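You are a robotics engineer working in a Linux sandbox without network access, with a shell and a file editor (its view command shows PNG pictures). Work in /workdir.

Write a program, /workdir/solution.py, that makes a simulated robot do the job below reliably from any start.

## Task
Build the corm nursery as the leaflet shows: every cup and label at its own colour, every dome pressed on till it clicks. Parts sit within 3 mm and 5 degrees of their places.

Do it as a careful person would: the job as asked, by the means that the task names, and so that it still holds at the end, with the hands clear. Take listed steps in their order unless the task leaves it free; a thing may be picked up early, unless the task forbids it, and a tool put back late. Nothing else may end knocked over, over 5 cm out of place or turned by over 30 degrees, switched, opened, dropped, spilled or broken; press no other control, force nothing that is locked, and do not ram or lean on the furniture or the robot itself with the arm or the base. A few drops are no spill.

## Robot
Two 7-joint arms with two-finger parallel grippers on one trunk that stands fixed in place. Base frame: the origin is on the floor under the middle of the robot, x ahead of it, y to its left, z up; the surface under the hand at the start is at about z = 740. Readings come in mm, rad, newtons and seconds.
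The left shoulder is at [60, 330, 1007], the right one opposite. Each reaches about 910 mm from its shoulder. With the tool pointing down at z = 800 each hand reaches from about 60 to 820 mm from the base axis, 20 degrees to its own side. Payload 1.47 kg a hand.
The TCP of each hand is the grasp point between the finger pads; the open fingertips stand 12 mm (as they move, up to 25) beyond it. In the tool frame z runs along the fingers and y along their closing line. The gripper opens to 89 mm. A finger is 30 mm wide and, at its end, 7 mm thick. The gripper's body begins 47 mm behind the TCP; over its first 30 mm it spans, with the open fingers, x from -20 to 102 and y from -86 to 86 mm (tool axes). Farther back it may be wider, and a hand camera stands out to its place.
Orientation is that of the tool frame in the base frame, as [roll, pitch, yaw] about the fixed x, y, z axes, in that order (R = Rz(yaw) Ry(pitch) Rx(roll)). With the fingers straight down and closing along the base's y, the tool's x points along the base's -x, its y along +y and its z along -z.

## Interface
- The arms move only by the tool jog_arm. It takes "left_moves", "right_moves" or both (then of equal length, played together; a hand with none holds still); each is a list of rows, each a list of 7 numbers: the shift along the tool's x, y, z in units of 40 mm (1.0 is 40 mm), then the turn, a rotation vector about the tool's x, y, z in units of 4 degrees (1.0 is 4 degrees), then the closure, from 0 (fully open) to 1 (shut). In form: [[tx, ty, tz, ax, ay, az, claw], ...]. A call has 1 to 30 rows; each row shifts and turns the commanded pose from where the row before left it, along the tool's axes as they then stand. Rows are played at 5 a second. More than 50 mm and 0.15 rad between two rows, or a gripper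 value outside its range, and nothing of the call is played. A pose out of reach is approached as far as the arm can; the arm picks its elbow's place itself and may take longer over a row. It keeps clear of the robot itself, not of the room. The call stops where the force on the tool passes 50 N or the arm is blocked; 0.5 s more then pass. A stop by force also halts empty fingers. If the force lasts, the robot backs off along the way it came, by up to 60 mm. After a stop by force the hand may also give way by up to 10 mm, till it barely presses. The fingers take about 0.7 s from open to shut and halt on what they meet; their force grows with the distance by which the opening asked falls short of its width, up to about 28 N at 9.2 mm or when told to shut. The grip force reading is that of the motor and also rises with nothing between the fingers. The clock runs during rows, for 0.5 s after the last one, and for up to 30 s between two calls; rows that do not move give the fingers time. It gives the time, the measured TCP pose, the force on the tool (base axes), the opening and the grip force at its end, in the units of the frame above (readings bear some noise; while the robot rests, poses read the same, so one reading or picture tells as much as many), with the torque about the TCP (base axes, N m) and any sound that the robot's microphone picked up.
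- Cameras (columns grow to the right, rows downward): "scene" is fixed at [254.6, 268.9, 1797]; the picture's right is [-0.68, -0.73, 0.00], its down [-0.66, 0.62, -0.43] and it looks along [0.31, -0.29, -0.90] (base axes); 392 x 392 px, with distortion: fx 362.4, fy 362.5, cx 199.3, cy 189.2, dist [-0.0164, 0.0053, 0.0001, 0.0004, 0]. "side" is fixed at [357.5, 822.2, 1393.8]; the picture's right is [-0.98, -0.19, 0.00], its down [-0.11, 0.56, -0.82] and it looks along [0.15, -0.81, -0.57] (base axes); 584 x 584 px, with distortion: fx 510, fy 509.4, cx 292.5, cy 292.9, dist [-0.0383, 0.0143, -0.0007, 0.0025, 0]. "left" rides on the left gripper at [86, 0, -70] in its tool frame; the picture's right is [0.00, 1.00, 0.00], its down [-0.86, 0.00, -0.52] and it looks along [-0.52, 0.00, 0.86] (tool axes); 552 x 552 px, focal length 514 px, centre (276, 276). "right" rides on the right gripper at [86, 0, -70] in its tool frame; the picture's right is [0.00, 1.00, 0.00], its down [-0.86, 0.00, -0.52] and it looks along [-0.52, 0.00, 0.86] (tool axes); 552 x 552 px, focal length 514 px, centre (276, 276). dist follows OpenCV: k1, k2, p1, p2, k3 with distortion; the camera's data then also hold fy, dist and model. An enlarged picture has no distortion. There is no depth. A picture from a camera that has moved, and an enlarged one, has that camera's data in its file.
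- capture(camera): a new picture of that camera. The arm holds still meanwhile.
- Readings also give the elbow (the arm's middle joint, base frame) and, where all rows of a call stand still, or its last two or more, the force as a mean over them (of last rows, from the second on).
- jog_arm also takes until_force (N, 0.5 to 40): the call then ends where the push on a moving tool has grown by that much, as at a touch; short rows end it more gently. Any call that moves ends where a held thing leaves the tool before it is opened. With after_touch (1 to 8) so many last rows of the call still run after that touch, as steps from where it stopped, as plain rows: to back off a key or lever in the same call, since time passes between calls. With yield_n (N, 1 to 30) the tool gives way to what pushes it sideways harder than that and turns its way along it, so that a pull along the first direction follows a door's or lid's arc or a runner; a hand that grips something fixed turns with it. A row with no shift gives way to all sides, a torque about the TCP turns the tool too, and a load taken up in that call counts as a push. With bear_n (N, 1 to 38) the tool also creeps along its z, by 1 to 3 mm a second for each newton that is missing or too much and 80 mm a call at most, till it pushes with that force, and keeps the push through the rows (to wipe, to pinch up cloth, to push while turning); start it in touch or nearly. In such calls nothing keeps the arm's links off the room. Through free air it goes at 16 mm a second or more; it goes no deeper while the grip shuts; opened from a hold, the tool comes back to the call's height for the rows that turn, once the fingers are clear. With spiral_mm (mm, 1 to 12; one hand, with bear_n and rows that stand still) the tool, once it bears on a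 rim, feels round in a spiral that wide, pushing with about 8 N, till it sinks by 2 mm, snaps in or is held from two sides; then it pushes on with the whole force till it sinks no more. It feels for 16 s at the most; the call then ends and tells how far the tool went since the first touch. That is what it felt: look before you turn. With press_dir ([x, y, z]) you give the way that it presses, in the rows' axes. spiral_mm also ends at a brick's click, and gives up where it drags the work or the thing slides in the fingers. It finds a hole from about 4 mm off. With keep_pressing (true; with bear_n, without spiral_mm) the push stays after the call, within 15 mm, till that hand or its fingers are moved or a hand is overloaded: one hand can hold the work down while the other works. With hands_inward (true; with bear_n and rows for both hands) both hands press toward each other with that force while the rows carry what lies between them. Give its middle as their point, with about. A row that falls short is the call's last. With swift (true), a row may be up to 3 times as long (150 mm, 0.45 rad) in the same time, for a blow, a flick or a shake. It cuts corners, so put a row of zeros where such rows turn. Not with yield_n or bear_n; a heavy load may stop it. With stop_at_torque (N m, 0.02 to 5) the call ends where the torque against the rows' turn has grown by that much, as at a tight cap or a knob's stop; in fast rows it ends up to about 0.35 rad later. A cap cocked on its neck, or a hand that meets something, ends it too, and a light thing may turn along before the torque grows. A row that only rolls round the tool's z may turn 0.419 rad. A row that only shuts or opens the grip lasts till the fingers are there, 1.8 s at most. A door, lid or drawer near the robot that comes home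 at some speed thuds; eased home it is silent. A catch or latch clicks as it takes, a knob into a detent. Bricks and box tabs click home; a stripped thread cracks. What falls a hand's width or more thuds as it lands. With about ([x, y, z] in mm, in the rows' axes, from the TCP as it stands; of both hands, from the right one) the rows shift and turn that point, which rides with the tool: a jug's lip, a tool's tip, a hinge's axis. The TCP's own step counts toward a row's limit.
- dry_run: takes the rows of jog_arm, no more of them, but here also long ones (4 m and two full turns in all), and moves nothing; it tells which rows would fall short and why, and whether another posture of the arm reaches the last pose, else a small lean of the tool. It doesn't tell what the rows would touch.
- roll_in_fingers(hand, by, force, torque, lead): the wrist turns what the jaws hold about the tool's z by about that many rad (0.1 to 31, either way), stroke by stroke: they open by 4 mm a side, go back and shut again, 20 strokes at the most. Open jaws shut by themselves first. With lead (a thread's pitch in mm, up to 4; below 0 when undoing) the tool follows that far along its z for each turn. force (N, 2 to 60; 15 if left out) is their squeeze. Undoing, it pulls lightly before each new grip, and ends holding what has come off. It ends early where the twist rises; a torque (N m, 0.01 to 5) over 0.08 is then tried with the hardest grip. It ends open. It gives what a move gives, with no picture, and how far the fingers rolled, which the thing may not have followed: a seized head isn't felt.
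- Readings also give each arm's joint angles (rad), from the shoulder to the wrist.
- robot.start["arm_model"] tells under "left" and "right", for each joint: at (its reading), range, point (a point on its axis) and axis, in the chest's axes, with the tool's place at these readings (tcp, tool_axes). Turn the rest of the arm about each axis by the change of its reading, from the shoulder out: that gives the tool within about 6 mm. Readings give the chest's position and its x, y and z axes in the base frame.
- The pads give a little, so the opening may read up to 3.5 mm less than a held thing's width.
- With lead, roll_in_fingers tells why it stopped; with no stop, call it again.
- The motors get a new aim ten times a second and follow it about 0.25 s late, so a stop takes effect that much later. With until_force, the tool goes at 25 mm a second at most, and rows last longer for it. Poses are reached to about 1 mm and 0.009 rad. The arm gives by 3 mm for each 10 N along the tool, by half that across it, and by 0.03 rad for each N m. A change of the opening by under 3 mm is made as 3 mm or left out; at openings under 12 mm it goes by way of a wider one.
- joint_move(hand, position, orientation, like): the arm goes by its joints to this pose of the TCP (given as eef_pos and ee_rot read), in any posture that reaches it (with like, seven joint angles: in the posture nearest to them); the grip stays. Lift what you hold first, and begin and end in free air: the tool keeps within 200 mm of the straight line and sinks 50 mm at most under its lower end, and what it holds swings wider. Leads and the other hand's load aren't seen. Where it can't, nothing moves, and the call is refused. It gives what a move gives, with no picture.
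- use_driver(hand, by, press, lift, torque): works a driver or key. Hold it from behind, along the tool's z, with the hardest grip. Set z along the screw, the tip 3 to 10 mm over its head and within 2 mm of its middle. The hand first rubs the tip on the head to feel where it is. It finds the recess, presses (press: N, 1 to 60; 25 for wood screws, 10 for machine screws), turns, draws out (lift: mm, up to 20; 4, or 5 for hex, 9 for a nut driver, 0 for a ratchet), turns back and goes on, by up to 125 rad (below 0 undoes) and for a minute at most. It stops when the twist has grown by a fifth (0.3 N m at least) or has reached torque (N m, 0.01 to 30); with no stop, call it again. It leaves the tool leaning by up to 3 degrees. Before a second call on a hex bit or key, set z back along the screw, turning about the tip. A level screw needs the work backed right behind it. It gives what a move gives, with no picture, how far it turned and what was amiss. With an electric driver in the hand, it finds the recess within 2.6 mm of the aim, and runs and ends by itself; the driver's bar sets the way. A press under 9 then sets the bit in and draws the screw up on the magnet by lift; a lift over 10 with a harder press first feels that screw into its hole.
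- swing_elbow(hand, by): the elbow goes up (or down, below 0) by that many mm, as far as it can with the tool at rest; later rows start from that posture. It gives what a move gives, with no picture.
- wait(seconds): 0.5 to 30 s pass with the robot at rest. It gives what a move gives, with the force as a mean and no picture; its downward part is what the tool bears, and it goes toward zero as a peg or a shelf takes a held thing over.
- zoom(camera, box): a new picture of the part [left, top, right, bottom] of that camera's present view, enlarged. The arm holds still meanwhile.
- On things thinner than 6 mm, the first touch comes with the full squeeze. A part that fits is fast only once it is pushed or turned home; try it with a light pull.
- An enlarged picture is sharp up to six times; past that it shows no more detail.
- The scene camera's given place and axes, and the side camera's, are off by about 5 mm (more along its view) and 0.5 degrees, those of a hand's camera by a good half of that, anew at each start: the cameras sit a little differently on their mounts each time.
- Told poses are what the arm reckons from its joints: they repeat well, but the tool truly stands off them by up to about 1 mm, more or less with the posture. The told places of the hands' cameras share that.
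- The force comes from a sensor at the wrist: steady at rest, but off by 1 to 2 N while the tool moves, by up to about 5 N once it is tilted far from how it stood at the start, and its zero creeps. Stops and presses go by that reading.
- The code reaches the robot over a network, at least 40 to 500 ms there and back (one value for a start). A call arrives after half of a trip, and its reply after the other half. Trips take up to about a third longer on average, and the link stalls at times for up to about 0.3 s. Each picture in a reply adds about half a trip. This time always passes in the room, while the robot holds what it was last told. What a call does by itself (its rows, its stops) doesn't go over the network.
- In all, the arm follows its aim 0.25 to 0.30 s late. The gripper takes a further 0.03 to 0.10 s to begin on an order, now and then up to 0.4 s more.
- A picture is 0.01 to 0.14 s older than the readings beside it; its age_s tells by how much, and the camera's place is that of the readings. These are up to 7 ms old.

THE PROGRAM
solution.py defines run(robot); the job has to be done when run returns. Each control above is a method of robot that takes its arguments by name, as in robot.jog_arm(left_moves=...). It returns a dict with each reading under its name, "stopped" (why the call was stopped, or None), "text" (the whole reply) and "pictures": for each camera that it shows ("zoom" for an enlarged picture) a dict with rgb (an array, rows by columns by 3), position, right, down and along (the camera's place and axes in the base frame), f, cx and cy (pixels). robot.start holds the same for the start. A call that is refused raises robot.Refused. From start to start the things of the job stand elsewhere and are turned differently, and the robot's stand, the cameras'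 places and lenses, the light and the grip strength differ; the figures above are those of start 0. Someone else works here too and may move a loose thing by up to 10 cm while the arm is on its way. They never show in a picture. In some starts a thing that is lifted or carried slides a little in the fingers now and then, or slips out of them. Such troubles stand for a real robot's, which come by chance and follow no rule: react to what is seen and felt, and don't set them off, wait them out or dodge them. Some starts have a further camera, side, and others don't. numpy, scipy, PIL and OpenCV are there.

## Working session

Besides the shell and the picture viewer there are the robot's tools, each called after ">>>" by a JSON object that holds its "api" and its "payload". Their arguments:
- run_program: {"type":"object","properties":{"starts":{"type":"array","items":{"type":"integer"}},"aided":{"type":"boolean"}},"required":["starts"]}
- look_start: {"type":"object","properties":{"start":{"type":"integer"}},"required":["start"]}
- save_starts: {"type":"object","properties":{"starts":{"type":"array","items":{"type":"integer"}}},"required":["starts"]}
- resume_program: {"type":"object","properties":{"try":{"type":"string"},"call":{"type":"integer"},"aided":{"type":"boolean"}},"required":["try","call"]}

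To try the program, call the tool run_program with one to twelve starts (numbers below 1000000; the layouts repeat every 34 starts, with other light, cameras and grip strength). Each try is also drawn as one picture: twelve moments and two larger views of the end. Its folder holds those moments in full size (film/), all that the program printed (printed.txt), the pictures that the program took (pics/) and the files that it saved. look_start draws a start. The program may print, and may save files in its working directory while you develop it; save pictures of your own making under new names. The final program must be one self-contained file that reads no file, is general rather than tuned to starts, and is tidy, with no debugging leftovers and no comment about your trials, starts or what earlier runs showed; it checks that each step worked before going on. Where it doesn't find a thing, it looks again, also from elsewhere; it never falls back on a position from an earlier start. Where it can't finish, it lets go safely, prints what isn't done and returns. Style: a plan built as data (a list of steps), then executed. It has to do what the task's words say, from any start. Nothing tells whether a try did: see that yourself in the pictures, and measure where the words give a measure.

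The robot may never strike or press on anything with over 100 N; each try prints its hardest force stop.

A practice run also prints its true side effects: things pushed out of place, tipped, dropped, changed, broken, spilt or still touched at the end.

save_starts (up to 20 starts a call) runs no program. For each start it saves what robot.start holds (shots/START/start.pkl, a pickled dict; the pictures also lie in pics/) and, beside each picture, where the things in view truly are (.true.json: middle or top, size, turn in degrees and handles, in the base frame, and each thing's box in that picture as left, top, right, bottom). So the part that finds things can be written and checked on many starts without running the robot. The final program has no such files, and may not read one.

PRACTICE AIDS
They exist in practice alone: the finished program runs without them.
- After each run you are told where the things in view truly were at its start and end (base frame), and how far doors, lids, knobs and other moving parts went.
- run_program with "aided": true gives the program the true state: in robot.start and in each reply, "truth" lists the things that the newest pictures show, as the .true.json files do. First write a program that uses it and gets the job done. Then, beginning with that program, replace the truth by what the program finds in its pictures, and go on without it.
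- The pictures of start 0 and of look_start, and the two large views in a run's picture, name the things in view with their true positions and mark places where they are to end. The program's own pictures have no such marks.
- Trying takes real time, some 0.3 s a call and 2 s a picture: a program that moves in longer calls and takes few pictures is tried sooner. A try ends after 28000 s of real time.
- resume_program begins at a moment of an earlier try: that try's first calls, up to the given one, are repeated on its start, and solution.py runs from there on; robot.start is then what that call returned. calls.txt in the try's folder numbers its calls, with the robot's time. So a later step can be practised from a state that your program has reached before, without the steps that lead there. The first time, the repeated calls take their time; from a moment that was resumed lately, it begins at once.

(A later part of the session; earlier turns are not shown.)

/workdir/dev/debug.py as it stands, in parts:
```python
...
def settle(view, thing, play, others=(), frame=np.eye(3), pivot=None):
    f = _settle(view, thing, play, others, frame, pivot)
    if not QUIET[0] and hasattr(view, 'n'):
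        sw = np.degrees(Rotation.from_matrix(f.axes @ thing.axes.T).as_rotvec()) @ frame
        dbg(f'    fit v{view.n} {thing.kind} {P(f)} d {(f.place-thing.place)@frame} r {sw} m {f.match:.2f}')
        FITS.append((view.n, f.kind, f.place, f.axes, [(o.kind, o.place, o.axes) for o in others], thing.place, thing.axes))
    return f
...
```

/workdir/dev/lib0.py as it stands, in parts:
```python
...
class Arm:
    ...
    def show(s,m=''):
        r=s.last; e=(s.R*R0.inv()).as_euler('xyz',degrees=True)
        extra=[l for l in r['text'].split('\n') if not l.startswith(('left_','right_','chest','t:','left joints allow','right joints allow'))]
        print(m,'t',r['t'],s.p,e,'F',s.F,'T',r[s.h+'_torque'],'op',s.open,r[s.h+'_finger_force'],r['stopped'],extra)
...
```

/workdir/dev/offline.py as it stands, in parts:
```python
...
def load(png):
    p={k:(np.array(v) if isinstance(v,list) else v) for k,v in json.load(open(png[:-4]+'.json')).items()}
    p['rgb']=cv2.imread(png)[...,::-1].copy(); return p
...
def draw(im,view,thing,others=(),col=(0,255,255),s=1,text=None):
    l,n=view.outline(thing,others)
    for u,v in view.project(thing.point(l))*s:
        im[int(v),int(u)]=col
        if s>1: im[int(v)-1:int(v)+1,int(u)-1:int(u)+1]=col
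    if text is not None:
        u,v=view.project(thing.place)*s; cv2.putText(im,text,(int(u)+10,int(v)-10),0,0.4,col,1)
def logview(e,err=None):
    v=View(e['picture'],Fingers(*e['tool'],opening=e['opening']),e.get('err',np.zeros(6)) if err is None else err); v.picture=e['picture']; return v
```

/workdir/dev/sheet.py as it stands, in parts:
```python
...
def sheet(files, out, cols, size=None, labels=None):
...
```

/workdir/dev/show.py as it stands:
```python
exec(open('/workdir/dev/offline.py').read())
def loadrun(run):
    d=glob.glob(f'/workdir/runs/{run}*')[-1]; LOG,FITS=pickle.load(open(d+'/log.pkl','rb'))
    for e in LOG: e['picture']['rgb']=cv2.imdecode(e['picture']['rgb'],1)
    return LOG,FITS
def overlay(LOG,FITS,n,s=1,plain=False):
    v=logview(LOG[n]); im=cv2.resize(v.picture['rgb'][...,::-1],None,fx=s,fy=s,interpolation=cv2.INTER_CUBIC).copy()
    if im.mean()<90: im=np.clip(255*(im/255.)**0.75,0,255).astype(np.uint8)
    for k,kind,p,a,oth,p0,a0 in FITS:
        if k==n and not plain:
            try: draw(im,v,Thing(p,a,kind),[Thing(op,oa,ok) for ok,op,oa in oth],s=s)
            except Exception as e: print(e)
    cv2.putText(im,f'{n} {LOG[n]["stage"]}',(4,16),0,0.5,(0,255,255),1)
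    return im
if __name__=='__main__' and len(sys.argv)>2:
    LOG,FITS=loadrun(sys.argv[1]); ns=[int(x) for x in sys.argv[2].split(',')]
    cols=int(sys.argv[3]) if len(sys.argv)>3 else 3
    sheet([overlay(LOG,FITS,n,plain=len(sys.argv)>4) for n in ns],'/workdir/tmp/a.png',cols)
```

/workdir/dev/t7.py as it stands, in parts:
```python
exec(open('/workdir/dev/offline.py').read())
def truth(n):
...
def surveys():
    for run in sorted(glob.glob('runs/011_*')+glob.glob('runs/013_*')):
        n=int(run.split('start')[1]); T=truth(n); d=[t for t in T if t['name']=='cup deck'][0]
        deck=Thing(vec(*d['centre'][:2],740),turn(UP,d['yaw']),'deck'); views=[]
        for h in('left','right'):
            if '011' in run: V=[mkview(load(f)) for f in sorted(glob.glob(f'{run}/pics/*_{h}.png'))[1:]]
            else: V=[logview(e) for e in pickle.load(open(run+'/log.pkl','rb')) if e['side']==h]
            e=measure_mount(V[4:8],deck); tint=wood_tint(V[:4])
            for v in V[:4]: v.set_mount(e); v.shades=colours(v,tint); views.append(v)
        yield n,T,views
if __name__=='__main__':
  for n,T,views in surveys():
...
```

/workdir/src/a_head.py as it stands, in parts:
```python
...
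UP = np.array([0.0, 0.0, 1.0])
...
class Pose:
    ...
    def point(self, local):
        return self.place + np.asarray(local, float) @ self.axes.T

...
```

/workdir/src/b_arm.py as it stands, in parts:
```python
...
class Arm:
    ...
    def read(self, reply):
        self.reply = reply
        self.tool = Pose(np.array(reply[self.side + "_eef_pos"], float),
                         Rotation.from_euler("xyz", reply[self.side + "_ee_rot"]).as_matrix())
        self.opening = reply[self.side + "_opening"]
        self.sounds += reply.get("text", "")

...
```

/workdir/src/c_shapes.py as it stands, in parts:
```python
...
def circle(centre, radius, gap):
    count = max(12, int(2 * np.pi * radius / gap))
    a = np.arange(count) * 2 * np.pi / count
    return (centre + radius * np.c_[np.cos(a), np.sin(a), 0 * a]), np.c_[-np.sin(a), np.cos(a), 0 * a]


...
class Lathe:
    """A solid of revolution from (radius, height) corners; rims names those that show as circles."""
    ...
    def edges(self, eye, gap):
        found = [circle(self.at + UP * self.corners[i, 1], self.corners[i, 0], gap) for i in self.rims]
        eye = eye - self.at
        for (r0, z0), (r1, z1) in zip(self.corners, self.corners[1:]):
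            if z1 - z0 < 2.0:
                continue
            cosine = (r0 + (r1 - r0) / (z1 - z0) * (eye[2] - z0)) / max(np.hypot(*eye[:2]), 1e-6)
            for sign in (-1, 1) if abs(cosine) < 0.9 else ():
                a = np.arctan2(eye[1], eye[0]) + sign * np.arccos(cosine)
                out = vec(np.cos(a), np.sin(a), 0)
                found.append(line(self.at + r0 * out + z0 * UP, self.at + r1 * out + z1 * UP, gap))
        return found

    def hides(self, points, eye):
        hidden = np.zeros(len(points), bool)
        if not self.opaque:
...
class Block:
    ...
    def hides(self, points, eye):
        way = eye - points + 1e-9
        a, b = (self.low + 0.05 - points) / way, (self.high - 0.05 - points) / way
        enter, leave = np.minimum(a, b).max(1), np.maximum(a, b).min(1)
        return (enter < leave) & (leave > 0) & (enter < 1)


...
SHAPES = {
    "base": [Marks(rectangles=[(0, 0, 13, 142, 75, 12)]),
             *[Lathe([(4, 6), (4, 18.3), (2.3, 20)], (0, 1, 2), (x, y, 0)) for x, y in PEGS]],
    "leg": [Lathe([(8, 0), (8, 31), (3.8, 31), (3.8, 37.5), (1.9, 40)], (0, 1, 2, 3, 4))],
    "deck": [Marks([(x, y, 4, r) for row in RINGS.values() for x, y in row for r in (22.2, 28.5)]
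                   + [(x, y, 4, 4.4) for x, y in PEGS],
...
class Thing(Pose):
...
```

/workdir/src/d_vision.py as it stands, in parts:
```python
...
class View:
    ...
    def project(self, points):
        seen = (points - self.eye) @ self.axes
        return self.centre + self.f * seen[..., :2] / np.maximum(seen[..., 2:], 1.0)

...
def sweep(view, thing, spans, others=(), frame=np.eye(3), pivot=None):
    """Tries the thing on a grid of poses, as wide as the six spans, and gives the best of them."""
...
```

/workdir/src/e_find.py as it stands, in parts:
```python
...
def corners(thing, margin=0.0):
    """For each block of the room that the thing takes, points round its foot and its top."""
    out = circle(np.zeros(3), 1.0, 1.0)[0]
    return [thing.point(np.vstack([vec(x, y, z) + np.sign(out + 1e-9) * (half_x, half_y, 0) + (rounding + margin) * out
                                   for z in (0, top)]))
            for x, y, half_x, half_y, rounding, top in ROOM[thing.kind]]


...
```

View /workdir/runs/015_start41/film.png

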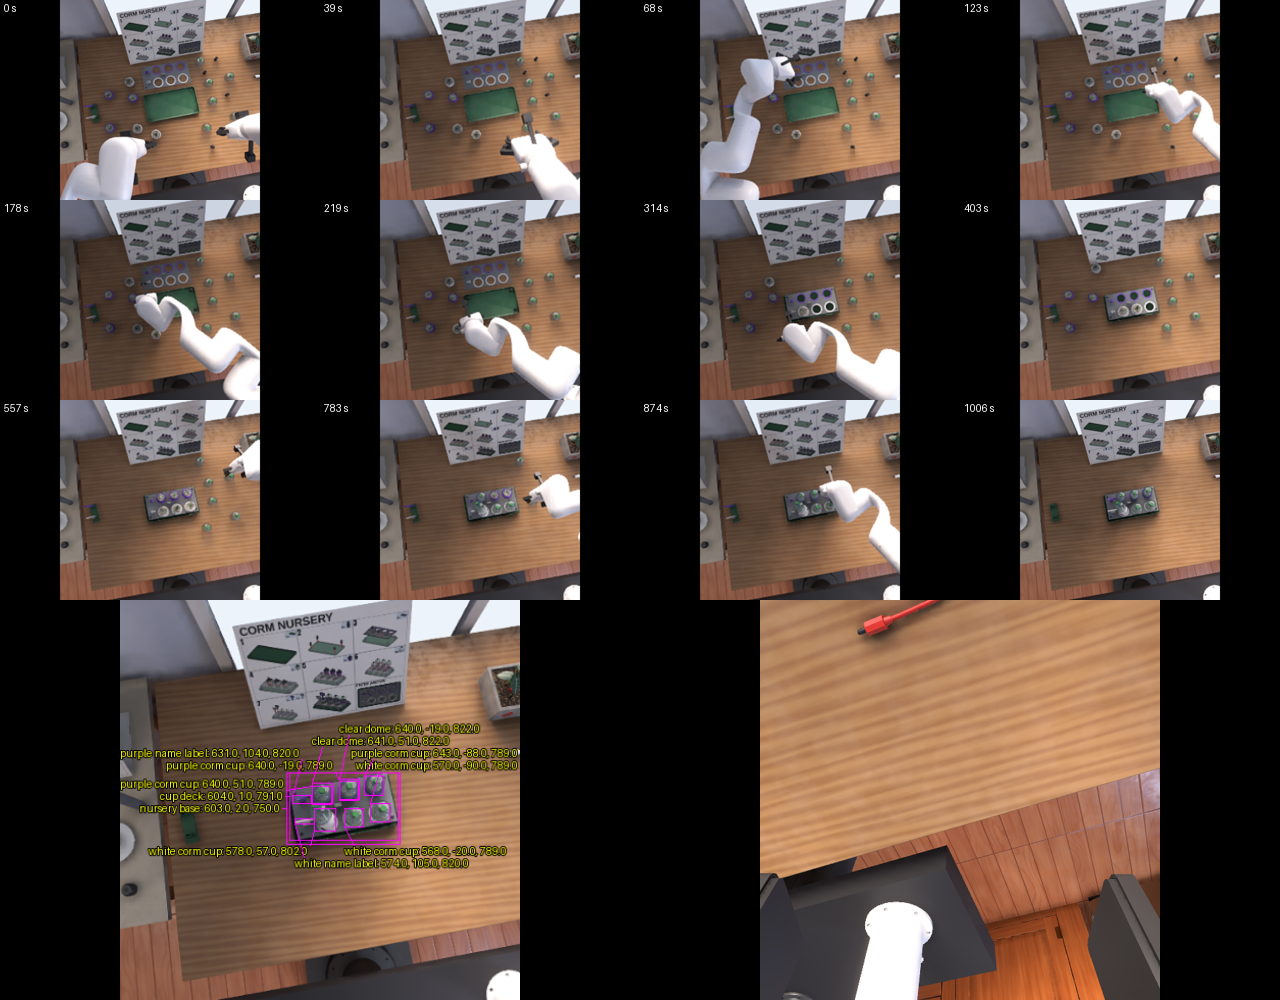

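```bash
cd /workdir && awk '/choose_way \[.white label/{f=1} f' runs/015_start41/dbg.txt | cut -c1-210 | grep -v "^pick\|^put\|^check\|3r {}" | head -34; echo; awk '/choose_way \[.dome on white cup 1/{f=1} f' runs/015_start8/dbg.txt | cut -c1-230 | grep  "bear\|!!\|cost\|stopped" | head -12;  echo; awk '/choose_way \[.dome on white cup 2/{f=1} f' runs/015_start42/dbg.txt | cut -c1-200 | grep  "bear\|!!\|cost" | head -20
```

```text
choose_way ['white label']
  left cost 1.2 (596.4 416.9 748.0 yaw 97.7 lean 0.0) tilt 0 yaws -82 -89
    t886 22r {} (478.1 -598.7 1150.1 yaw -20.4 lean 0.3) off [-1.9  1.3  0.1] F [0.5, 0.8, -0.5] op 88.5 []
  look 76 left (596.7 417.5 875.5 yaw -82.0 lean 0.2)
    fit v76 stand (625.6 420.1 740.0 yaw 96.7 lean 0.0) d [-0.01  0.38 -0.  ] r [-0.   -0.    0.01] m 0.76
    fit v76 label (595.6 417.0 748.0 yaw 96.5 lean 0.0) d [ 0.49 -0.85 -0.  ] r [ 0.   -0.   -1.21] m 0.70
    t896 10r {'until_force': 5.0} (596.2 417.6 830.7 yaw -83.6 lean 0.2) off [0.21 0.41 0.21] F [0.0, 0.3, -0.6] op 21.2 []
  look 77 left (575.7 125.5 898.4 yaw -89.0 lean 0.1)
    fit v77 label (575.7 125.4 816.2 yaw 91.1 lean 0.5) d [-0.1  -0.02 -0.47] r [ 0.05 -0.23 -0.  ] m 0.95
    fit v77 label (575.7 123.8 820.3 yaw 91.1 lean 1.6) d [ 0.29 -0.04 -0.09] r [-0.02  0.   -0.  ] m 0.96
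    fit v77 deck (604.1 1.6 777.0 yaw -89.0 lean 0.0) d [-0.02 -0.09  0.  ] r [ 0.   -0.   -0.05] m 0.68
    t905 2r {'until_force': 5.0} (575.6 105.2 891.7 yaw -88.9 lean 0.6) off [0.52 0.15 0.36] F [0.2, 0.7, -0.5] op 2.8 []
    t910 17r {'until_force': 4.0} (575.0 105.2 874.1 yaw -88.9 lean 0.6) off [ 0.1   0.27 16.6 ] F [-0.1, 1.0, 0.7] op 2.8 ["stopped in row 11 (left hand): the force on the tool changed by as much as was asked;
    t912 10r {'bear_n': 10} (576.1 105.4 873.0 yaw -88.9 lean 0.8) off [ 1.1  0.2 -1.1] F [-2.6, 4.0, 9.1] op 2.8 []
    t915 10r {'bear_n': 10} (576.3 106.0 872.0 yaw -88.8 lean 0.8) off [ 0.2  0.6 -1. ] F [-3.3, 4.6, 10.5] op 3.2 []
    t920 10r {'bear_n': 10, 'spiral_mm': 4} (572.8 102.6 863.5 yaw -89.2 lean 2.3) off [-3.5 -3.4 -8.5] F [-1.4, 1.6, 1.2] op 2.8 ['the left tool went since the first touch: [-3.5, -3.4, -8.4]', 'stopped in row
  look 78 left (573.9 103.2 908.5 yaw -89.3 lean 1.6)
    fit v78 label (575.4 104.2 781.0 yaw -87.7 lean 0.5) d [0.65 0.08 0.02] r [-0.15 -0.44  1.33] m 0.22
choose_way ['purple label']
  left cost 1.2 (655.4 423.6 748.0 yaw 96.6 lean 0.0) tilt 0 yaws -83 -89
    t929 14r {} (655.7 423.1 879.9 yaw -83.5 lean 0.9) off [ 0.3  -0.49  4.41] F [0.2, 0.5, -0.2] op 88.5 []
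  look 79 left (656.0 424.3 876.3 yaw -83.5 lean 1.0)
    fit v79 stand (626.7 420.4 740.0 yaw 96.5 lean 0.0) d [-0.08  0.02 -0.  ] r [-0.   -0.   -0.22] m 0.91
    fit v79 label (656.7 423.9 748.0 yaw 96.6 lean 0.0) d [ 1.41 -0.8  -0.  ] r [0.  0.  0.2] m 0.97
    t935 10r {'until_force': 5.0} (657.1 424.8 831.0 yaw -83.5 lean 0.7) off [0.33 1.02 0.44] F [0.0, 0.6, -0.2] op 21.2 []
  look 80 left (629.7 127.2 896.9 yaw -88.9 lean 0.4)
    fit v80 label (630.2 127.1 814.0 yaw 91.2 lean 0.5) d [-0.83 -0.69 -0.31] r [ 0.6  -0.62 -0.  ] m 0.88
    fit v80 label (629.5 147.6 823.1 yaw 91.4 lean 11.8) d [ 0.03 -0.39  0.07] r [ 0.26 -0.03  0.  ] m 0.39
    fit v80 deck (604.5 0.9 777.0 yaw -88.9 lean 0.0) d [ 0.4  -0.19 -0.  ] r [-0.    0.    0.34] m 0.68
    t944 2r {'until_force': 5.0} (630.3 105.6 891.3 yaw -89.0 lean 0.3) off [ 0.23  0.51 -0.46] F [0.1, 0.7, -0.6] op 2.8 []
    t950 17r {'until_force': 4.0} (630.1 105.4 864.1 yaw -89.0 lean 0.1) off [0.1  0.33 6.38] F [0.2, 2.2, 0.2] op 2.8 ["stopped in row 16 (left hand): the force on the tool changed by as much as was asked; the
    t952 10r {'bear_n': 10} (631.5 105.3 863.9 yaw -88.9 lean 0.3) off [ 1.4 -0.1 -0.2] F [-2.2, 4.1, 10.1] op 3.2 []
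    t956 4r {} (629.8 104.8 892.2 yaw -88.9 lean 0.2) off [-1.7 -0.5 -6.7] F [0.0, 0.6, -0.4] op 10.8 []
  look 81 left (630.1 104.0 908.6 yaw -88.9 lean 0.3)

  right cost -0.3 (582.0 -298.9 740.0 yaw 0.0 lean 0.0) tilt 0 yaws 0 10
    t553 10r {'until_force': 4.0} (514.8 49.5 863.7 yaw 10.2 lean 0.2) off [0.14 0.1  7.32] F [-0.3, -0.4, 0.4] op 16.0 ["stopped in row 9 (right hand): the force on the tool changed by as much as was asked; the commanded pose now
    t556 10r {'bear_n': 30} (516.1 51.5 862.2 yaw 10.2 lean 0.6) off [ 1.3  2.  -1.5] F [-9.6, -7.3, 29.5] op 16.0 ['heard: snap']
    t558 10r {'bear_n': 30} (515.9 52.2 862.1 yaw 10.2 lean 0.7) off [-0.2  0.7 -0.1] F [-8.9, -6.4, 28.8] op 16.0 []
    t576 10r {'bear_n': 30, 'spiral_mm': 4} (511.9 54.0 862.4 yaw 13.4 lean 0.6) off [-4.   1.8  0.3] F [-0.3, -5.3, 9.3] op 16.0 ['the right tool went since the first touch: [-4.1, 1.6, 0.4]']
!! put: the right arm fell short
  right cost 30.1 (499.5 -246.2 740.0 yaw -0.0 lean 0.0) tilt 20 yaws 0 20
    t648 11r {'until_force': 5.0} (507.8 50.4 901.2 yaw 19.7 lean 20.0) off [ 0.44 -0.18 21.09] F [0.9, 0.1, 0.4] op 16.0 ["stopped in row 9 (right hand): the force on the tool changed by as much as was asked; the commanded pose n
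    t656 11r {'until_force': 5.0} (507.8 50.5 901.0 yaw 19.8 lean 20.5) off [ 0.46  0.08 20.71] F [0.8, -0.2, 0.6] op 16.0 ["stopped in row 9 (right hand): the force on the tool changed by as much as was asked; the commanded pose 
    t664 11r {'until_force': 5.0} (507.8 49.6 900.7 yaw 20.3 lean 20.5) off [ 0.15 -0.43 19.52] F [0.8, -0.1, 0.7] op 16.0 ["stopped in row 9 (right hand): the force on the tool changed by as much as was asked; the commanded pose 
!! put: the dome doesn't go home
!! recover: still holding

  right cost -0.2 (500.6 -245.5 740.0 yaw 0.0 lean 0.0) tilt 0 yaws 0 0
    t648 10r {'bear_n': 30} (517.0 -17.2 862.8 yaw 0.7 lean 1.0) off [ 1.1  0.8 -1.5] F [-10.3, -6.8, 30.0] op 16.0 ['heard: snap']
    t651 10r {'bear_n': 30} (517.1 -17.2 862.7 yaw 0.6 lean 1.0) off [ 0.1  0.  -0.1] F [-10.2, -6.8, 30.1] op 16.0 []
    t663 10r {'bear_n': 30, 'spiral_mm': 4} (510.2 -22.2 862.7 yaw 1.6 lean 1.2) off [-6.9 -5.   0. ] F [3.6, 0.5, 7.9] op 16.0 ['the right tool went since the first touch: [-7.1, -5.1, 0.2]']
  right cost -0.2 (645.6 -208.8 740.0 yaw 0.0 lean 0.0) tilt 0 yaws 0 0
    t695 10r {'bear_n': 30} (517.2 -89.0 862.2 yaw 0.3 lean 0.1) off [ 3.3  1.7 -1.7] F [-6.4, -3.1, 28.2] op 16.0 ['heard: snap']
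    t698 10r {'bear_n': 30} (517.7 -88.7 862.2 yaw 0.3 lean 0.1) off [0.5 0.3 0. ] F [-6.5, -3.8, 31.1] op 16.0 []
    t714 10r {'bear_n': 30, 'spiral_mm': 4} (512.8 -91.7 862.4 yaw -0.6 lean 0.3) off [-4.9 -3.   0.2] F [3.5, 0.3, 6.9] op 16.0 ['the right tool went since the first touch: [-5.0, -3.2, 0.3]']
  right cost -0.2 (417.6 -197.2 740.0 yaw -0.0 lean 0.0) tilt 0 yaws -0 10
    t747 10r {'bear_n': 30} (597.9 52.5 865.6 yaw 9.9 lean 6.0) off [ 3.1  1.3 -1.2] F [-4.7, -4.4, 29.2] op 15.5 []
    t750 10r {'bear_n': 30} (598.9 53.3 865.4 yaw 9.9 lean 5.9) off [ 1.   0.8 -0.2] F [-4.6, -3.2, 30.1] op 15.5 []
    t766 10r {'bear_n': 30, 'spiral_mm': 4} (598.4 48.4 865.8 yaw 8.2 lean 6.4) off [-0.5 -4.9  0.4] F [-1.8, 3.4, 6.0] op 15.5 ['the right tool went since the first touch: [0.0, -4.8, 0.2]']
  right cost -0.2 (737.3 -194.7 740.0 yaw -0.0 lean 0.0) tilt 0 yaws -20 -0
!! put: the dome doesn't go home
!! recover: still holding
```

```bash
cd /workdir && awk '/choose_way \[.dome on white cup 3/{f=1} f' runs/015_start42/dbg.txt | cut -c1-170 | grep -v "^pick\|^put\|^check" | sed -n '19,50p'; python3 dev/show.py 015_start41 60,75,77,78,80,81 3
```

```text
    t714 10r {'bear_n': 30, 'spiral_mm': 4} (512.8 -91.7 862.4 yaw -0.6 lean 0.3) off [-4.9 -3.   0.2] F [3.5, 0.3, 6.9] op 16.0 ['the right tool went since the first tou
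    t716 3r {} (512.7 -91.6 862.3 yaw -0.6 lean 0.4) off [-0.1  0.1 -0.1] F [-0.2, 0.0, 0.0] op 23.5 []
    t718 4r {} (509.0 -92.9 890.8 yaw -0.6 lean 0.4) off [-3.8 -1.2 -6.6] F [-0.4, -0.4, -0.1] op 23.5 []
    t719 3r {} (512.2 -91.6 897.8 yaw -0.6 lean 0.4) off [-0.6  0.1  0.4] F [-0.1, -0.2, -0.1] op 23.5 []
  look 66 right (513.0 -90.7 907.1 yaw -0.4 lean 0.2)
    fit v66 dome (512.4 -91.2 793.0 yaw -89.9 lean 0.2) d [-0.48 -0.53 -1.04] r [ 0.14 -0.12  0.  ] m 0.70
choose_way ['dome on purple cup 1']
  right cost -0.2 (417.6 -197.2 740.0 yaw -0.0 lean 0.0) tilt 0 yaws -0 10
  look 67 right (416.9 -196.6 853.7 yaw -0.4 lean 0.1)
    fit v67 dome (418.1 -197.5 740.0 yaw -0.0 lean 0.0) d [-0.07  0.21 -0.  ] r [ 0.  0. -0.] m 0.66
    t726 3r {} (417.9 -196.8 853.9 yaw -0.3 lean 0.3) off [-0.2   0.68  0.33] F [-0.2, 0.1, 0.3] op 34.4 []
    t729 10r {'until_force': 5.0} (417.1 -197.3 808.0 yaw -0.4 lean 0.4) off [-0.92 -0.09 -0.62] F [-0.2, 0.0, 0.0] op 34.4 []
    t731 3r {} (417.5 -197.2 808.6 yaw -0.3 lean 0.2) off [-0.52  0.01 -0.02] F [-0.4, -0.3, 1.0] op 15.5 []
  look 68 right (563.1 45.2 919.1 yaw 9.9 lean 0.2)
    fit v68 dome (564.2 45.7 850.8 yaw 10.2 lean 0.6) d [ 0.63  0.01 -0.34] r [0.04 0.55 0.  ] m 0.41
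    fit v68 dome (562.4 45.4 843.7 yaw 10.2 lean 6.5) d [ 0.13 -0.03  0.15] r [ 0.02 -0.13 -0.  ] m 0.47
    fit v68 deck (550.5 -0.9 777.0 yaw -90.1 lean 0.0) d [ 0.49 -0.31 -0.  ] r [0.   0.   0.18] m 0.77
    fit v68 cup (586.6 49.3 753.0 yaw -0.0 lean 0.0) d [-0.11  0.31 -0.  ] r [-0. -0. -0.] m 0.78
    t740 8r {'until_force': 5.0} (595.4 50.5 883.0 yaw 9.8 lean 6.7) off [-0.03 -0.4  -0.04] F [-0.1, 0.1, -0.3] op 15.5 []
    t741 3r {} (595.3 50.6 882.9 yaw 9.8 lean 6.7) off [-0.29 -0.66  0.04] F [-0.2, -0.1, -0.3] op 15.5 []
    t744 10r {'until_force': 4.0} (594.8 51.2 866.8 yaw 9.8 lean 6.8) off [-0.67  0.21  3.93] F [-0.2, -0.2, -0.1] op 15.5 ["stopped in row 10 (right hand): the force on 
    t747 10r {'bear_n': 30} (597.9 52.5 865.6 yaw 9.9 lean 6.0) off [ 3.1  1.3 -1.2] F [-4.7, -4.4, 29.2] op 15.5 []
    t750 10r {'bear_n': 30} (598.9 53.3 865.4 yaw 9.9 lean 5.9) off [ 1.   0.8 -0.2] F [-4.6, -3.2, 30.1] op 15.5 []
    t766 10r {'bear_n': 30, 'spiral_mm': 4} (598.4 48.4 865.8 yaw 8.2 lean 6.4) off [-0.5 -4.9  0.4] F [-1.8, 3.4, 6.0] op 15.5 ['the right tool went since the first touc
    t768 3r {} (598.3 48.3 865.3 yaw 8.2 lean 6.5) off [-0.1 -0.1 -0.5] F [-0.2, -0.1, -0.4] op 23.5 []
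    t770 4r {} (598.2 44.7 895.3 yaw 8.1 lean 6.3) off [-0.2 -3.7 -5.5] F [-0.3, -0.1, -0.2] op 23.5 []
    t772 3r {} (599.1 47.9 900.3 yaw 8.1 lean 6.4) off [ 0.7 -0.5 -0.5] F [-0.3, 0.1, -0.1] op 23.5 []
  look 69 right (586.9 48.8 907.9 yaw 9.1 lean 0.1)
    fit v69 dome (588.3 48.7 793.7 yaw -90.1 lean 0.6) d [ 1.67 -0.29 -0.25] r [ 0.37 -0.44  0.  ] m 0.75
choose_way ['dome on purple cup 2']
  right cost -0.2 (737.3 -194.7 740.0 yaw -0.0 lean 0.0) tilt 0 yaws -20 -0
    t778 12r {} (734.4 -196.6 853.8 yaw -20.7 lean 0.2) off [-2.9  -1.94  0.31] F [-0.3, 0.1, -0.2] op 88.4 []
```

View /workdir/tmp/a.png

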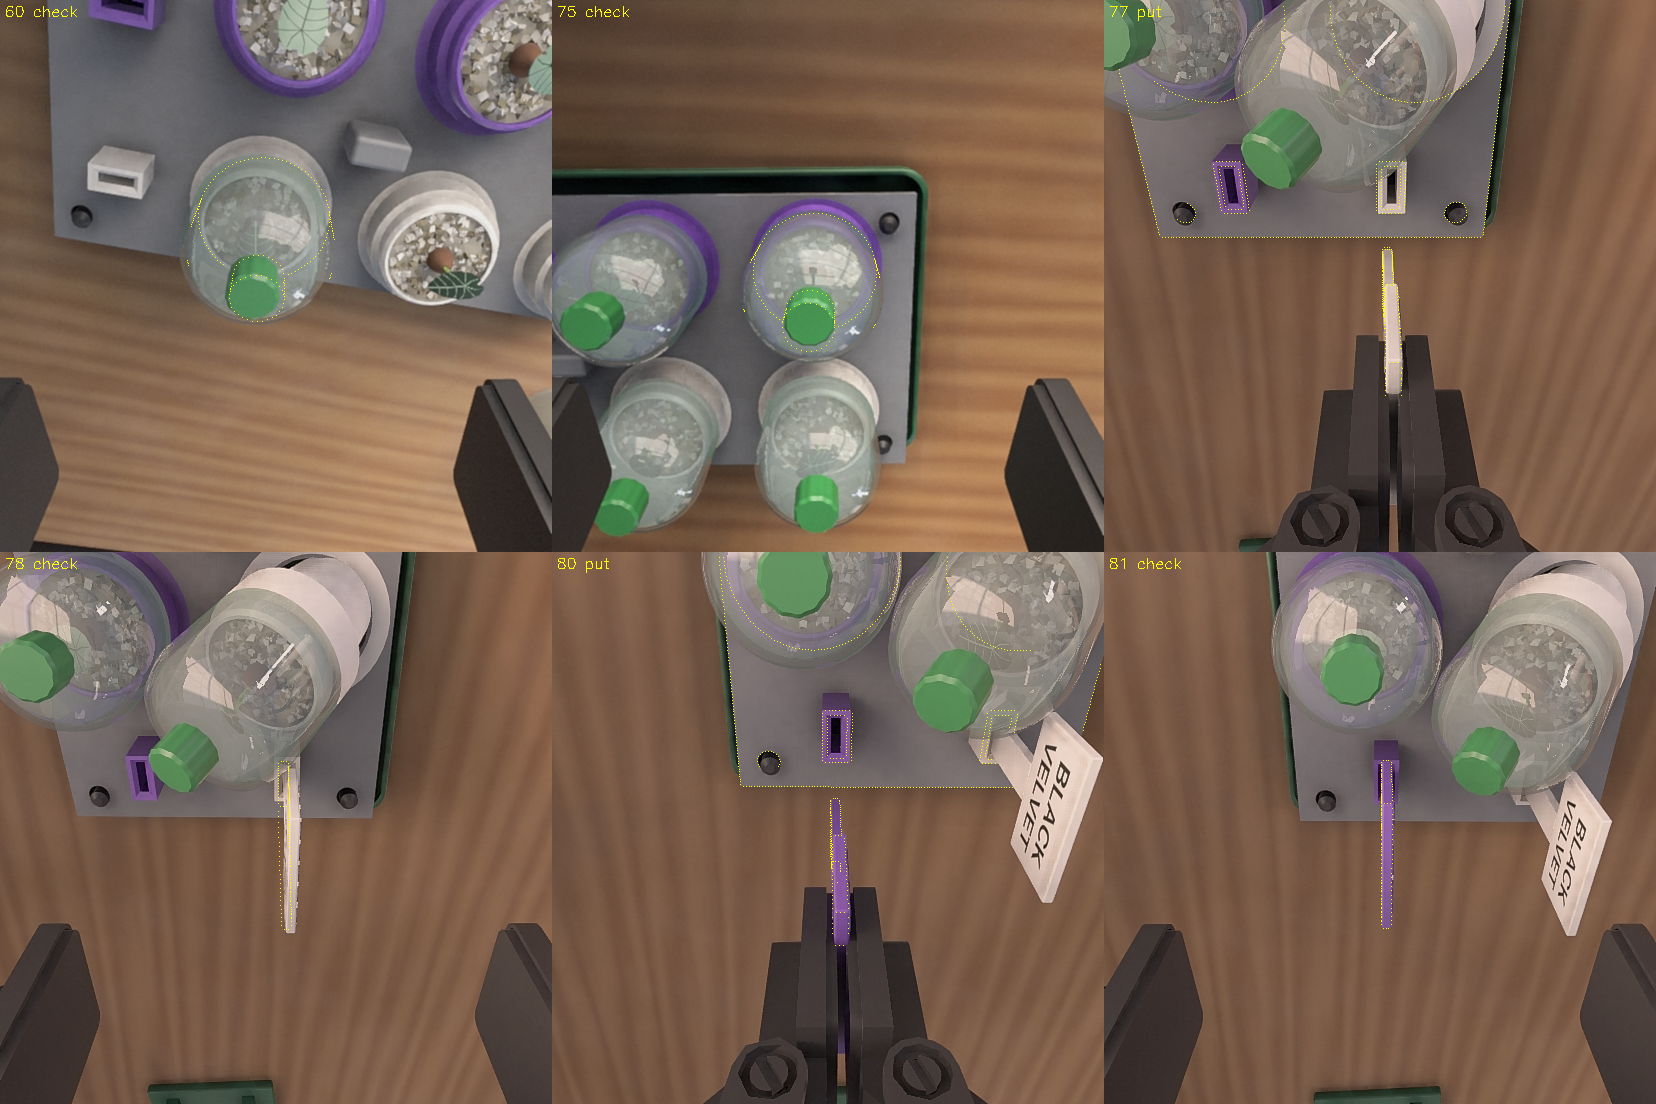

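```bash
cd /workdir && cat dev/sheet.py; cat > dev/show.py <<'EOF'
exec(open('/workdir/dev/offline.py').read())
def loadrun(run):
    d=glob.glob(f'/workdir/runs/{run}*')[-1]; LOG,FITS=pickle.load(open(d+'/log.pkl','rb'))
    for e in LOG: e['picture']['rgb']=cv2.imdecode(e['picture']['rgb'],1)
    return LOG,FITS
def overlay(LOG,FITS,n,s=1,plain=False):
    v=logview(LOG[n]); im=cv2.resize(v.picture['rgb'][...,::-1],None,fx=s,fy=s,interpolation=cv2.INTER_CUBIC).copy()
    if im.mean()<90: im=np.clip(255*(im/255.)**0.75,0,255).astype(np.uint8)
    for k,kind,p,a,oth,p0,a0 in FITS:
        if k==n and not plain:
            try: draw(im,v,Thing(p,a,kind),[Thing(op,oa,ok) for ok,op,oa in oth],s=s)
            except Exception as e: print(e)
    cv2.putText(im,f'{n} {LOG[n]["stage"]}',(4,22),0,0.8,(0,255,255),2)
    return im
if __name__=='__main__' and len(sys.argv)>2:
    LOG,FITS=loadrun(sys.argv[1]); ns=[int(x) for x in sys.argv[2].split(',')]
    cols=int(sys.argv[3]) if len(sys.argv)>3 else 3
    size=int(sys.argv[4]) if len(sys.argv)>4 else 552
    sheet([cv2.resize(overlay(LOG,FITS,n,plain=size<500),(size,size),interpolation=cv2.INTER_AREA) for n in ns],'/workdir/tmp/a.png',cols)
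EOF
python3 dev/show.py 015_start41 62,63,66,68,69,71,72,74 4 250; awk '/choose_way \[.dome on purple cup 1/{f=1} f' runs/015_start41/dbg.txt | cut -c1-150 | grep -v "^pick\|^put\|^check\|3r {}\|fit v" | head -14
```

```text
import cv2, numpy as np, sys
def sheet(files, out, cols, size=None, labels=None):
    ims=[]
    for i,f in enumerate(files):
        im=cv2.imread(f) if isinstance(f,str) else f
        if im is None: im=np.zeros((100,100,3),np.uint8)
        if size: im=cv2.resize(im,(size,size) if np.isscalar(size) else size,interpolation=cv2.INTER_AREA if im.shape[0]>(size if np.isscalar(size) else size[1]) else cv2.INTER_CUBIC)
        im=im.copy()
        if labels: cv2.putText(im,str(labels[i]),(4,16),0,0.5,(0,255,255),1)
        ims.append(im)
    while len(ims)%cols: ims.append(np.zeros_like(ims[0]))
    cv2.imwrite(out,np.vstack([np.hstack(ims[i:i+cols]) for i in range(0,len(ims),cols)]))
choose_way ['dome on purple cup 1']
  left cost 0.2 (444.8 -157.5 740.0 yaw 0.0 lean 0.0) tilt 0 yaws -10 1
    t713 21r {} (486.4 -600.4 1150.9 yaw -19.1 lean 0.2) off [ 6.4 -0.4  0.9] F [0.4, 0.6, -0.3] op 88.8 []
  look 67 left (443.1 -157.2 852.5 yaw -10.2 lean 0.2)
    t726 9r {'until_force': 5.0} (443.5 -156.8 807.5 yaw -10.1 lean 0.2) off [-0.4   0.37 -0.79] F [-0.7, 0.4, -0.3] op 34.0 []
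  look 68 left (613.7 50.4 918.4 yaw 0.6 lean 0.2)
    t736 9r {'until_force': 5.0} (637.3 51.8 876.0 yaw 0.6 lean 0.2) off [ 0.06  0.39 -0.5 ] F [-0.5, 0.7, -0.6] op 15.5 []
    t740 10r {'until_force': 4.0} (637.6 51.2 863.7 yaw 0.6 lean 0.6) off [ 0.33 -0.35  7.33] F [-0.2, 0.5, 0.4] op 15.5 ["stopped in row 8 (left hand
    t743 10r {'bear_n': 30} (640.3 50.2 862.4 yaw 0.6 lean 1.0) off [ 2.7 -1.  -1.3] F [-10.2, 5.8, 29.4] op 15.5 ['heard: snap']
    t746 10r {'bear_n': 30} (640.5 50.2 862.4 yaw 0.6 lean 1.0) off [0.2 0.  0. ] F [-9.7, 5.7, 29.4] op 15.5 []
    t763 10r {'bear_n': 30, 'spiral_mm': 4} (639.0 49.0 863.2 yaw 2.2 lean 0.6) off [-1.5 -1.2  0.8] F [-0.6, 2.4, 6.3] op 15.5 ['the left tool went s
    t766 4r {} (636.6 48.6 891.9 yaw 2.3 lean 0.6) off [-2.4 -0.4 -6.3] F [-0.1, 0.3, -0.3] op 23.5 []
  look 69 left (637.2 51.9 907.5 yaw 2.0 lean 0.1)
choose_way ['dome on purple cup 2']
```

View /workdir/tmp/a.png

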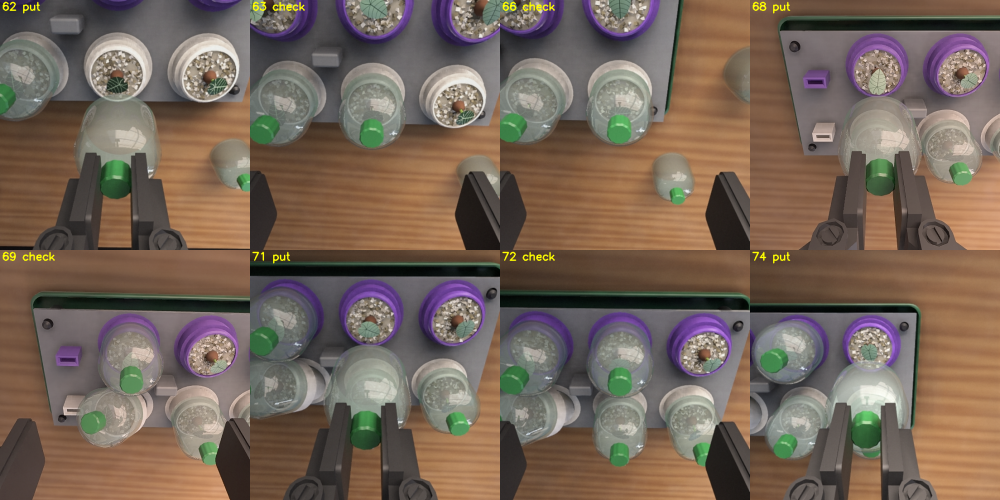

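```bash
cd /workdir && python3 - <<'EOF'
p='src/c_shapes.py'; s=open(p).read()
old=s[s.index("        eye = eye - self.at\n"):s.index("        return found\n\n    def hides(self, points, eye):\n        hidden")]
new='''        eye = eye - self.at
        slopes = np.diff(self.corners, axis=0)
        for i in set(range(1, len(slopes))) - set(self.rims):
            points, tangents = circle(UP * self.corners[i, 1], self.corners[i, 0], gap)
            outward, height = (np.cross(tangents, UP) * (eye - points)).sum(1), eye[2] - self.corners[i, 1]
            below, above = (dz * outward - dr * height > 0 for dr, dz in slopes[i - 1:i + 1])
            found.append((self.at + points[below != above], tangents[below != above]))
'''+old.split("\n",1)[1]
s=s.replace(old,new)
open(p,'w').write(s)
EOF
cat > dev/t10.py <<'EOF'
__name__='x'; exec(open('/workdir/dev/show.py').read())
V=[]
for run in ('015_start41','015_start42'):
    LOG,FITS=loadrun(run); seen=set()
    for k,kind,p,a,oth,p0,a0 in FITS:
        if kind=='dome' and k not in seen and LOG[k]['stage'] in('pick',):
            seen.add(k); V.append((logview(LOG[k]),Thing(p,a,kind)))
print(len(V))
def prof(R,z0,h,n=6,r1=0):
    t=np.linspace(0,np.pi/2,n+1)[:-1]
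    return [(R,0)]+[(r1+(R-r1)*np.cos(x),z0+(h-z0)*np.sin(x)) for x in t]
knob=Lathe([(8, 42), (8, 54), (7, 55)], (0, 1))
res=[]
for R in (24.5,25,25.5):
 for z0 in (24,27,30,33,36):
  for h in (42,44):
   for r1 in (0,8,14):
    SHAPES['dome']=[knob,Lathe(prof(R,z0,h,6,r1),(0,),opaque=False)]
    res.append((np.mean([settle(v,t,(1,1,0,0,0,0)).match for v,t in V[::2]]),R,z0,h,r1))
res.sort(reverse=True); print(np.array(res[:8]))
_,R,z0,h,r1=res[0]; SHAPES['dome']=[knob,Lathe(prof(R,z0,h,6,r1),(0,),opaque=False)]
out=[]
for v,t in V[:1]+V[7:8]:
    t=settle(v,t,(1,1,0,0,0,0)); c=v.project(t.point((0,0,28))).astype(int)
    im=cv2.resize(v.picture['rgb'][...,::-1],None,fx=2,fy=2,interpolation=cv2.INTER_CUBIC).copy(); draw(im,v,t,s=2)
    out.append(cv2.getRectSubPix(im,(400,480),(float(2*c[0]),float(2*c[1]))))
sheet(out,'tmp/a.png',2)
EOF
python3 dev/t10.py
```

```text
11
[[ 0.72 25.   24.   44.   14.  ]
 [ 0.72 25.   27.   42.   14.  ]
 [ 0.69 25.5  24.   42.   14.  ]
 [ 0.68 25.   30.   44.    8.  ]
 [ 0.67 25.   30.   42.    8.  ]
 [ 0.67 25.   30.   44.    0.  ]
 [ 0.67 25.   27.   44.   14.  ]
 [ 0.67 25.   27.   44.    8.  ]]
```

View /workdir/tmp/a.png

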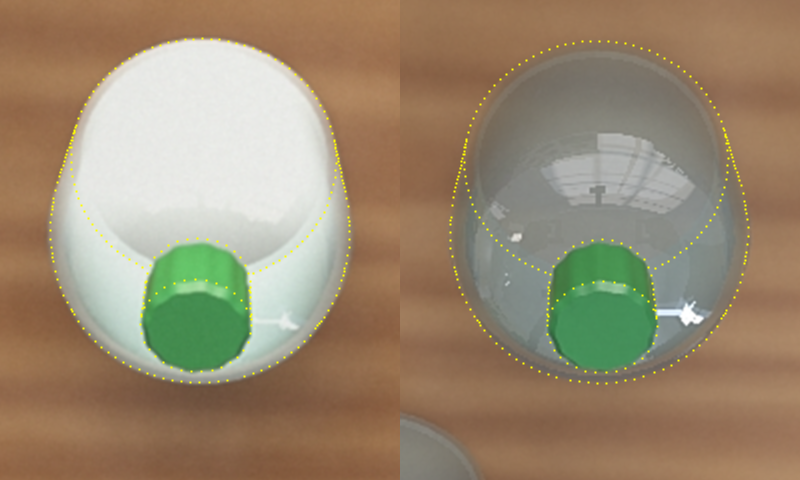

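```bash
cd /workdir && cat > dev/t10.py <<'EOF'
__name__='x'; exec(open('/workdir/dev/show.py').read())
V=[];H=[]
for run in ('015_start41','015_start42'):
    LOG,FITS=loadrun(run); seen=set()
    for k,kind,p,a,oth,p0,a0 in FITS:
        if kind=='dome' and k not in seen and LOG[k]['stage'] in('pick','put'):
            seen.add(k); (V if LOG[k]['stage']=='pick' else H).append((logview(LOG[k]),Thing(p0,a0,kind)))
def prof(R,z0,h,n=4,r1=0):
    t=np.linspace(0,np.pi/2,n+1)
    return [(R,0)]+[(round(r1+(R-r1)*np.cos(x),1),round(z0+(h-z0)*np.sin(x),1)) for x in t]
shell=Lathe(prof(25,27,42,4,14),(0,),opaque=False)
knob=Lathe([(8, 42), (8, 54), (7, 55)], (0, 1))
SHAPES['dome']=[knob,shell]; V=[(v,settle(v,t,(1,1,0,0,0,0))) for v,t in V]
res=[]
for r in (7.8,8):
 for z0 in (41,42,43):
  for z1 in (53,53.5,54):
   for r2 in (6.5,7):
    SHAPES['dome']=[Lathe([(r,z0),(r,z1),(r2,55)],(0,2))]
    res.append((np.mean([settle(v,t,(.2,.2,0,0,0,0)).match for v,t in V[::2]]),r,z0,z1,r2))
res.sort(reverse=True); print(np.array(res[:5]))
_,r,z0,z1,r2=res[0]; knob=Lathe([(r,z0),(r,z1),(r2,55)],(0,2))
for R in (22.5,23,23.5,24,24.5,25):
    SHAPES['dome']=[Lathe([(R,0),(R,1)],(0,),opaque=False)]; a=np.mean([settle(v,t,(.05,.05,0,0,0,0)).match for v,t in V])
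    SHAPES['dome']=[Lathe(prof(R,27,42-(25-R),4,14),(),opaque=False)]; b=np.mean([settle(v,t,(.05,.05,0,0,0,0)).match for v,t in V])
    print(R,round(a,2),round(b,2))
SHAPES['dome']=[knob,shell]; print(shell.corners.tolist())
for v,t in H:
    fr=v.hand.axes; pv=t.point((0,0,49.5)); play=(2,.5,2,.7,1.5,0)
    a=settle(v,t,play,frame=fr,pivot=pv); b=settle(v,sweep(v,t,(9,0,9,0,12,0),frame=fr,pivot=pv),play,frame=fr,pivot=pv)
    print(*[f'{f.match:.2f} {(f.place-t.place)@fr} {f.lean:.1f} |' for f in (a,b)])
EOF
python3 dev/t10.py
```

```text
[[ 0.86  7.8  43.   54.    7.  ]
 [ 0.85  7.8  43.   53.5   7.  ]
 [ 0.85  8.   43.   53.    7.  ]
 [ 0.84  7.8  43.   53.    7.  ]
 [ 0.84  8.   43.   53.5   7.  ]]
22.5 0.31 0.66
23 0.34 0.49
23.5 0.5 0.26
24 0.39 0.26
24.5 0.27 0.52
25 0.44 0.88
[[25.0, 0.0], [25.0, 27.0], [24.2, 32.7], [21.8, 37.6], [18.2, 40.9], [14.0, 42.0]]
0.69 [0.28 0.05 0.26] 0.5 | 0.66 [0.17 0.07 0.93] 0.9 |
0.67 [0.2  0.14 0.5 ] 0.6 | 0.69 [0.16 0.16 1.01] 1.0 |
0.66 [ 0.38 -0.16 -0.24] 0.3 | 0.61 [ 0.09 -0.17  1.51] 2.0 |
0.57 [ 0.12  0.47 -0.26] 0.2 | 0.46 [ 0.64  0.31 -2.36] 2.3 |
0.54 [ 0.01  0.04 -0.19] 0.2 | 0.62 [-0.39  0.08  1.27] 1.3 |
0.63 [-0.35 -0.41  0.32] 0.5 | 0.68 [-0.52 -0.44  0.65] 0.5 |
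0.64 [-0.36 -0.38  0.71] 0.2 | 0.55 [-0.61 -0.2   2.69] 1.9 |
0.60 [0.04 0.53 0.62] 0.5 | 0.55 [-0.45  0.39  2.12] 1.1 |
0.62 [-0.05  0.06  0.92] 0.1 | 0.63 [-0.22  0.06  1.96] 1.2 |
0.55 [0.09 0.09 0.77] 0.5 | 0.45 [ 1.73 -0.29 -4.14] 3.0 |
0.61 [0.15 0.42 0.92] 0.4 | 0.56 [0.09 0.39 0.79] 0.4 |
0.58 [-1.12 -0.24  0.67] 0.4 | 0.48 [-0.49 -0.11 -1.56] 2.2 |
0.52 [ 1.21  0.11 -0.47] 0.4 | 0.53 [-0.06 -0.13 -0.74] 1.8 |
```

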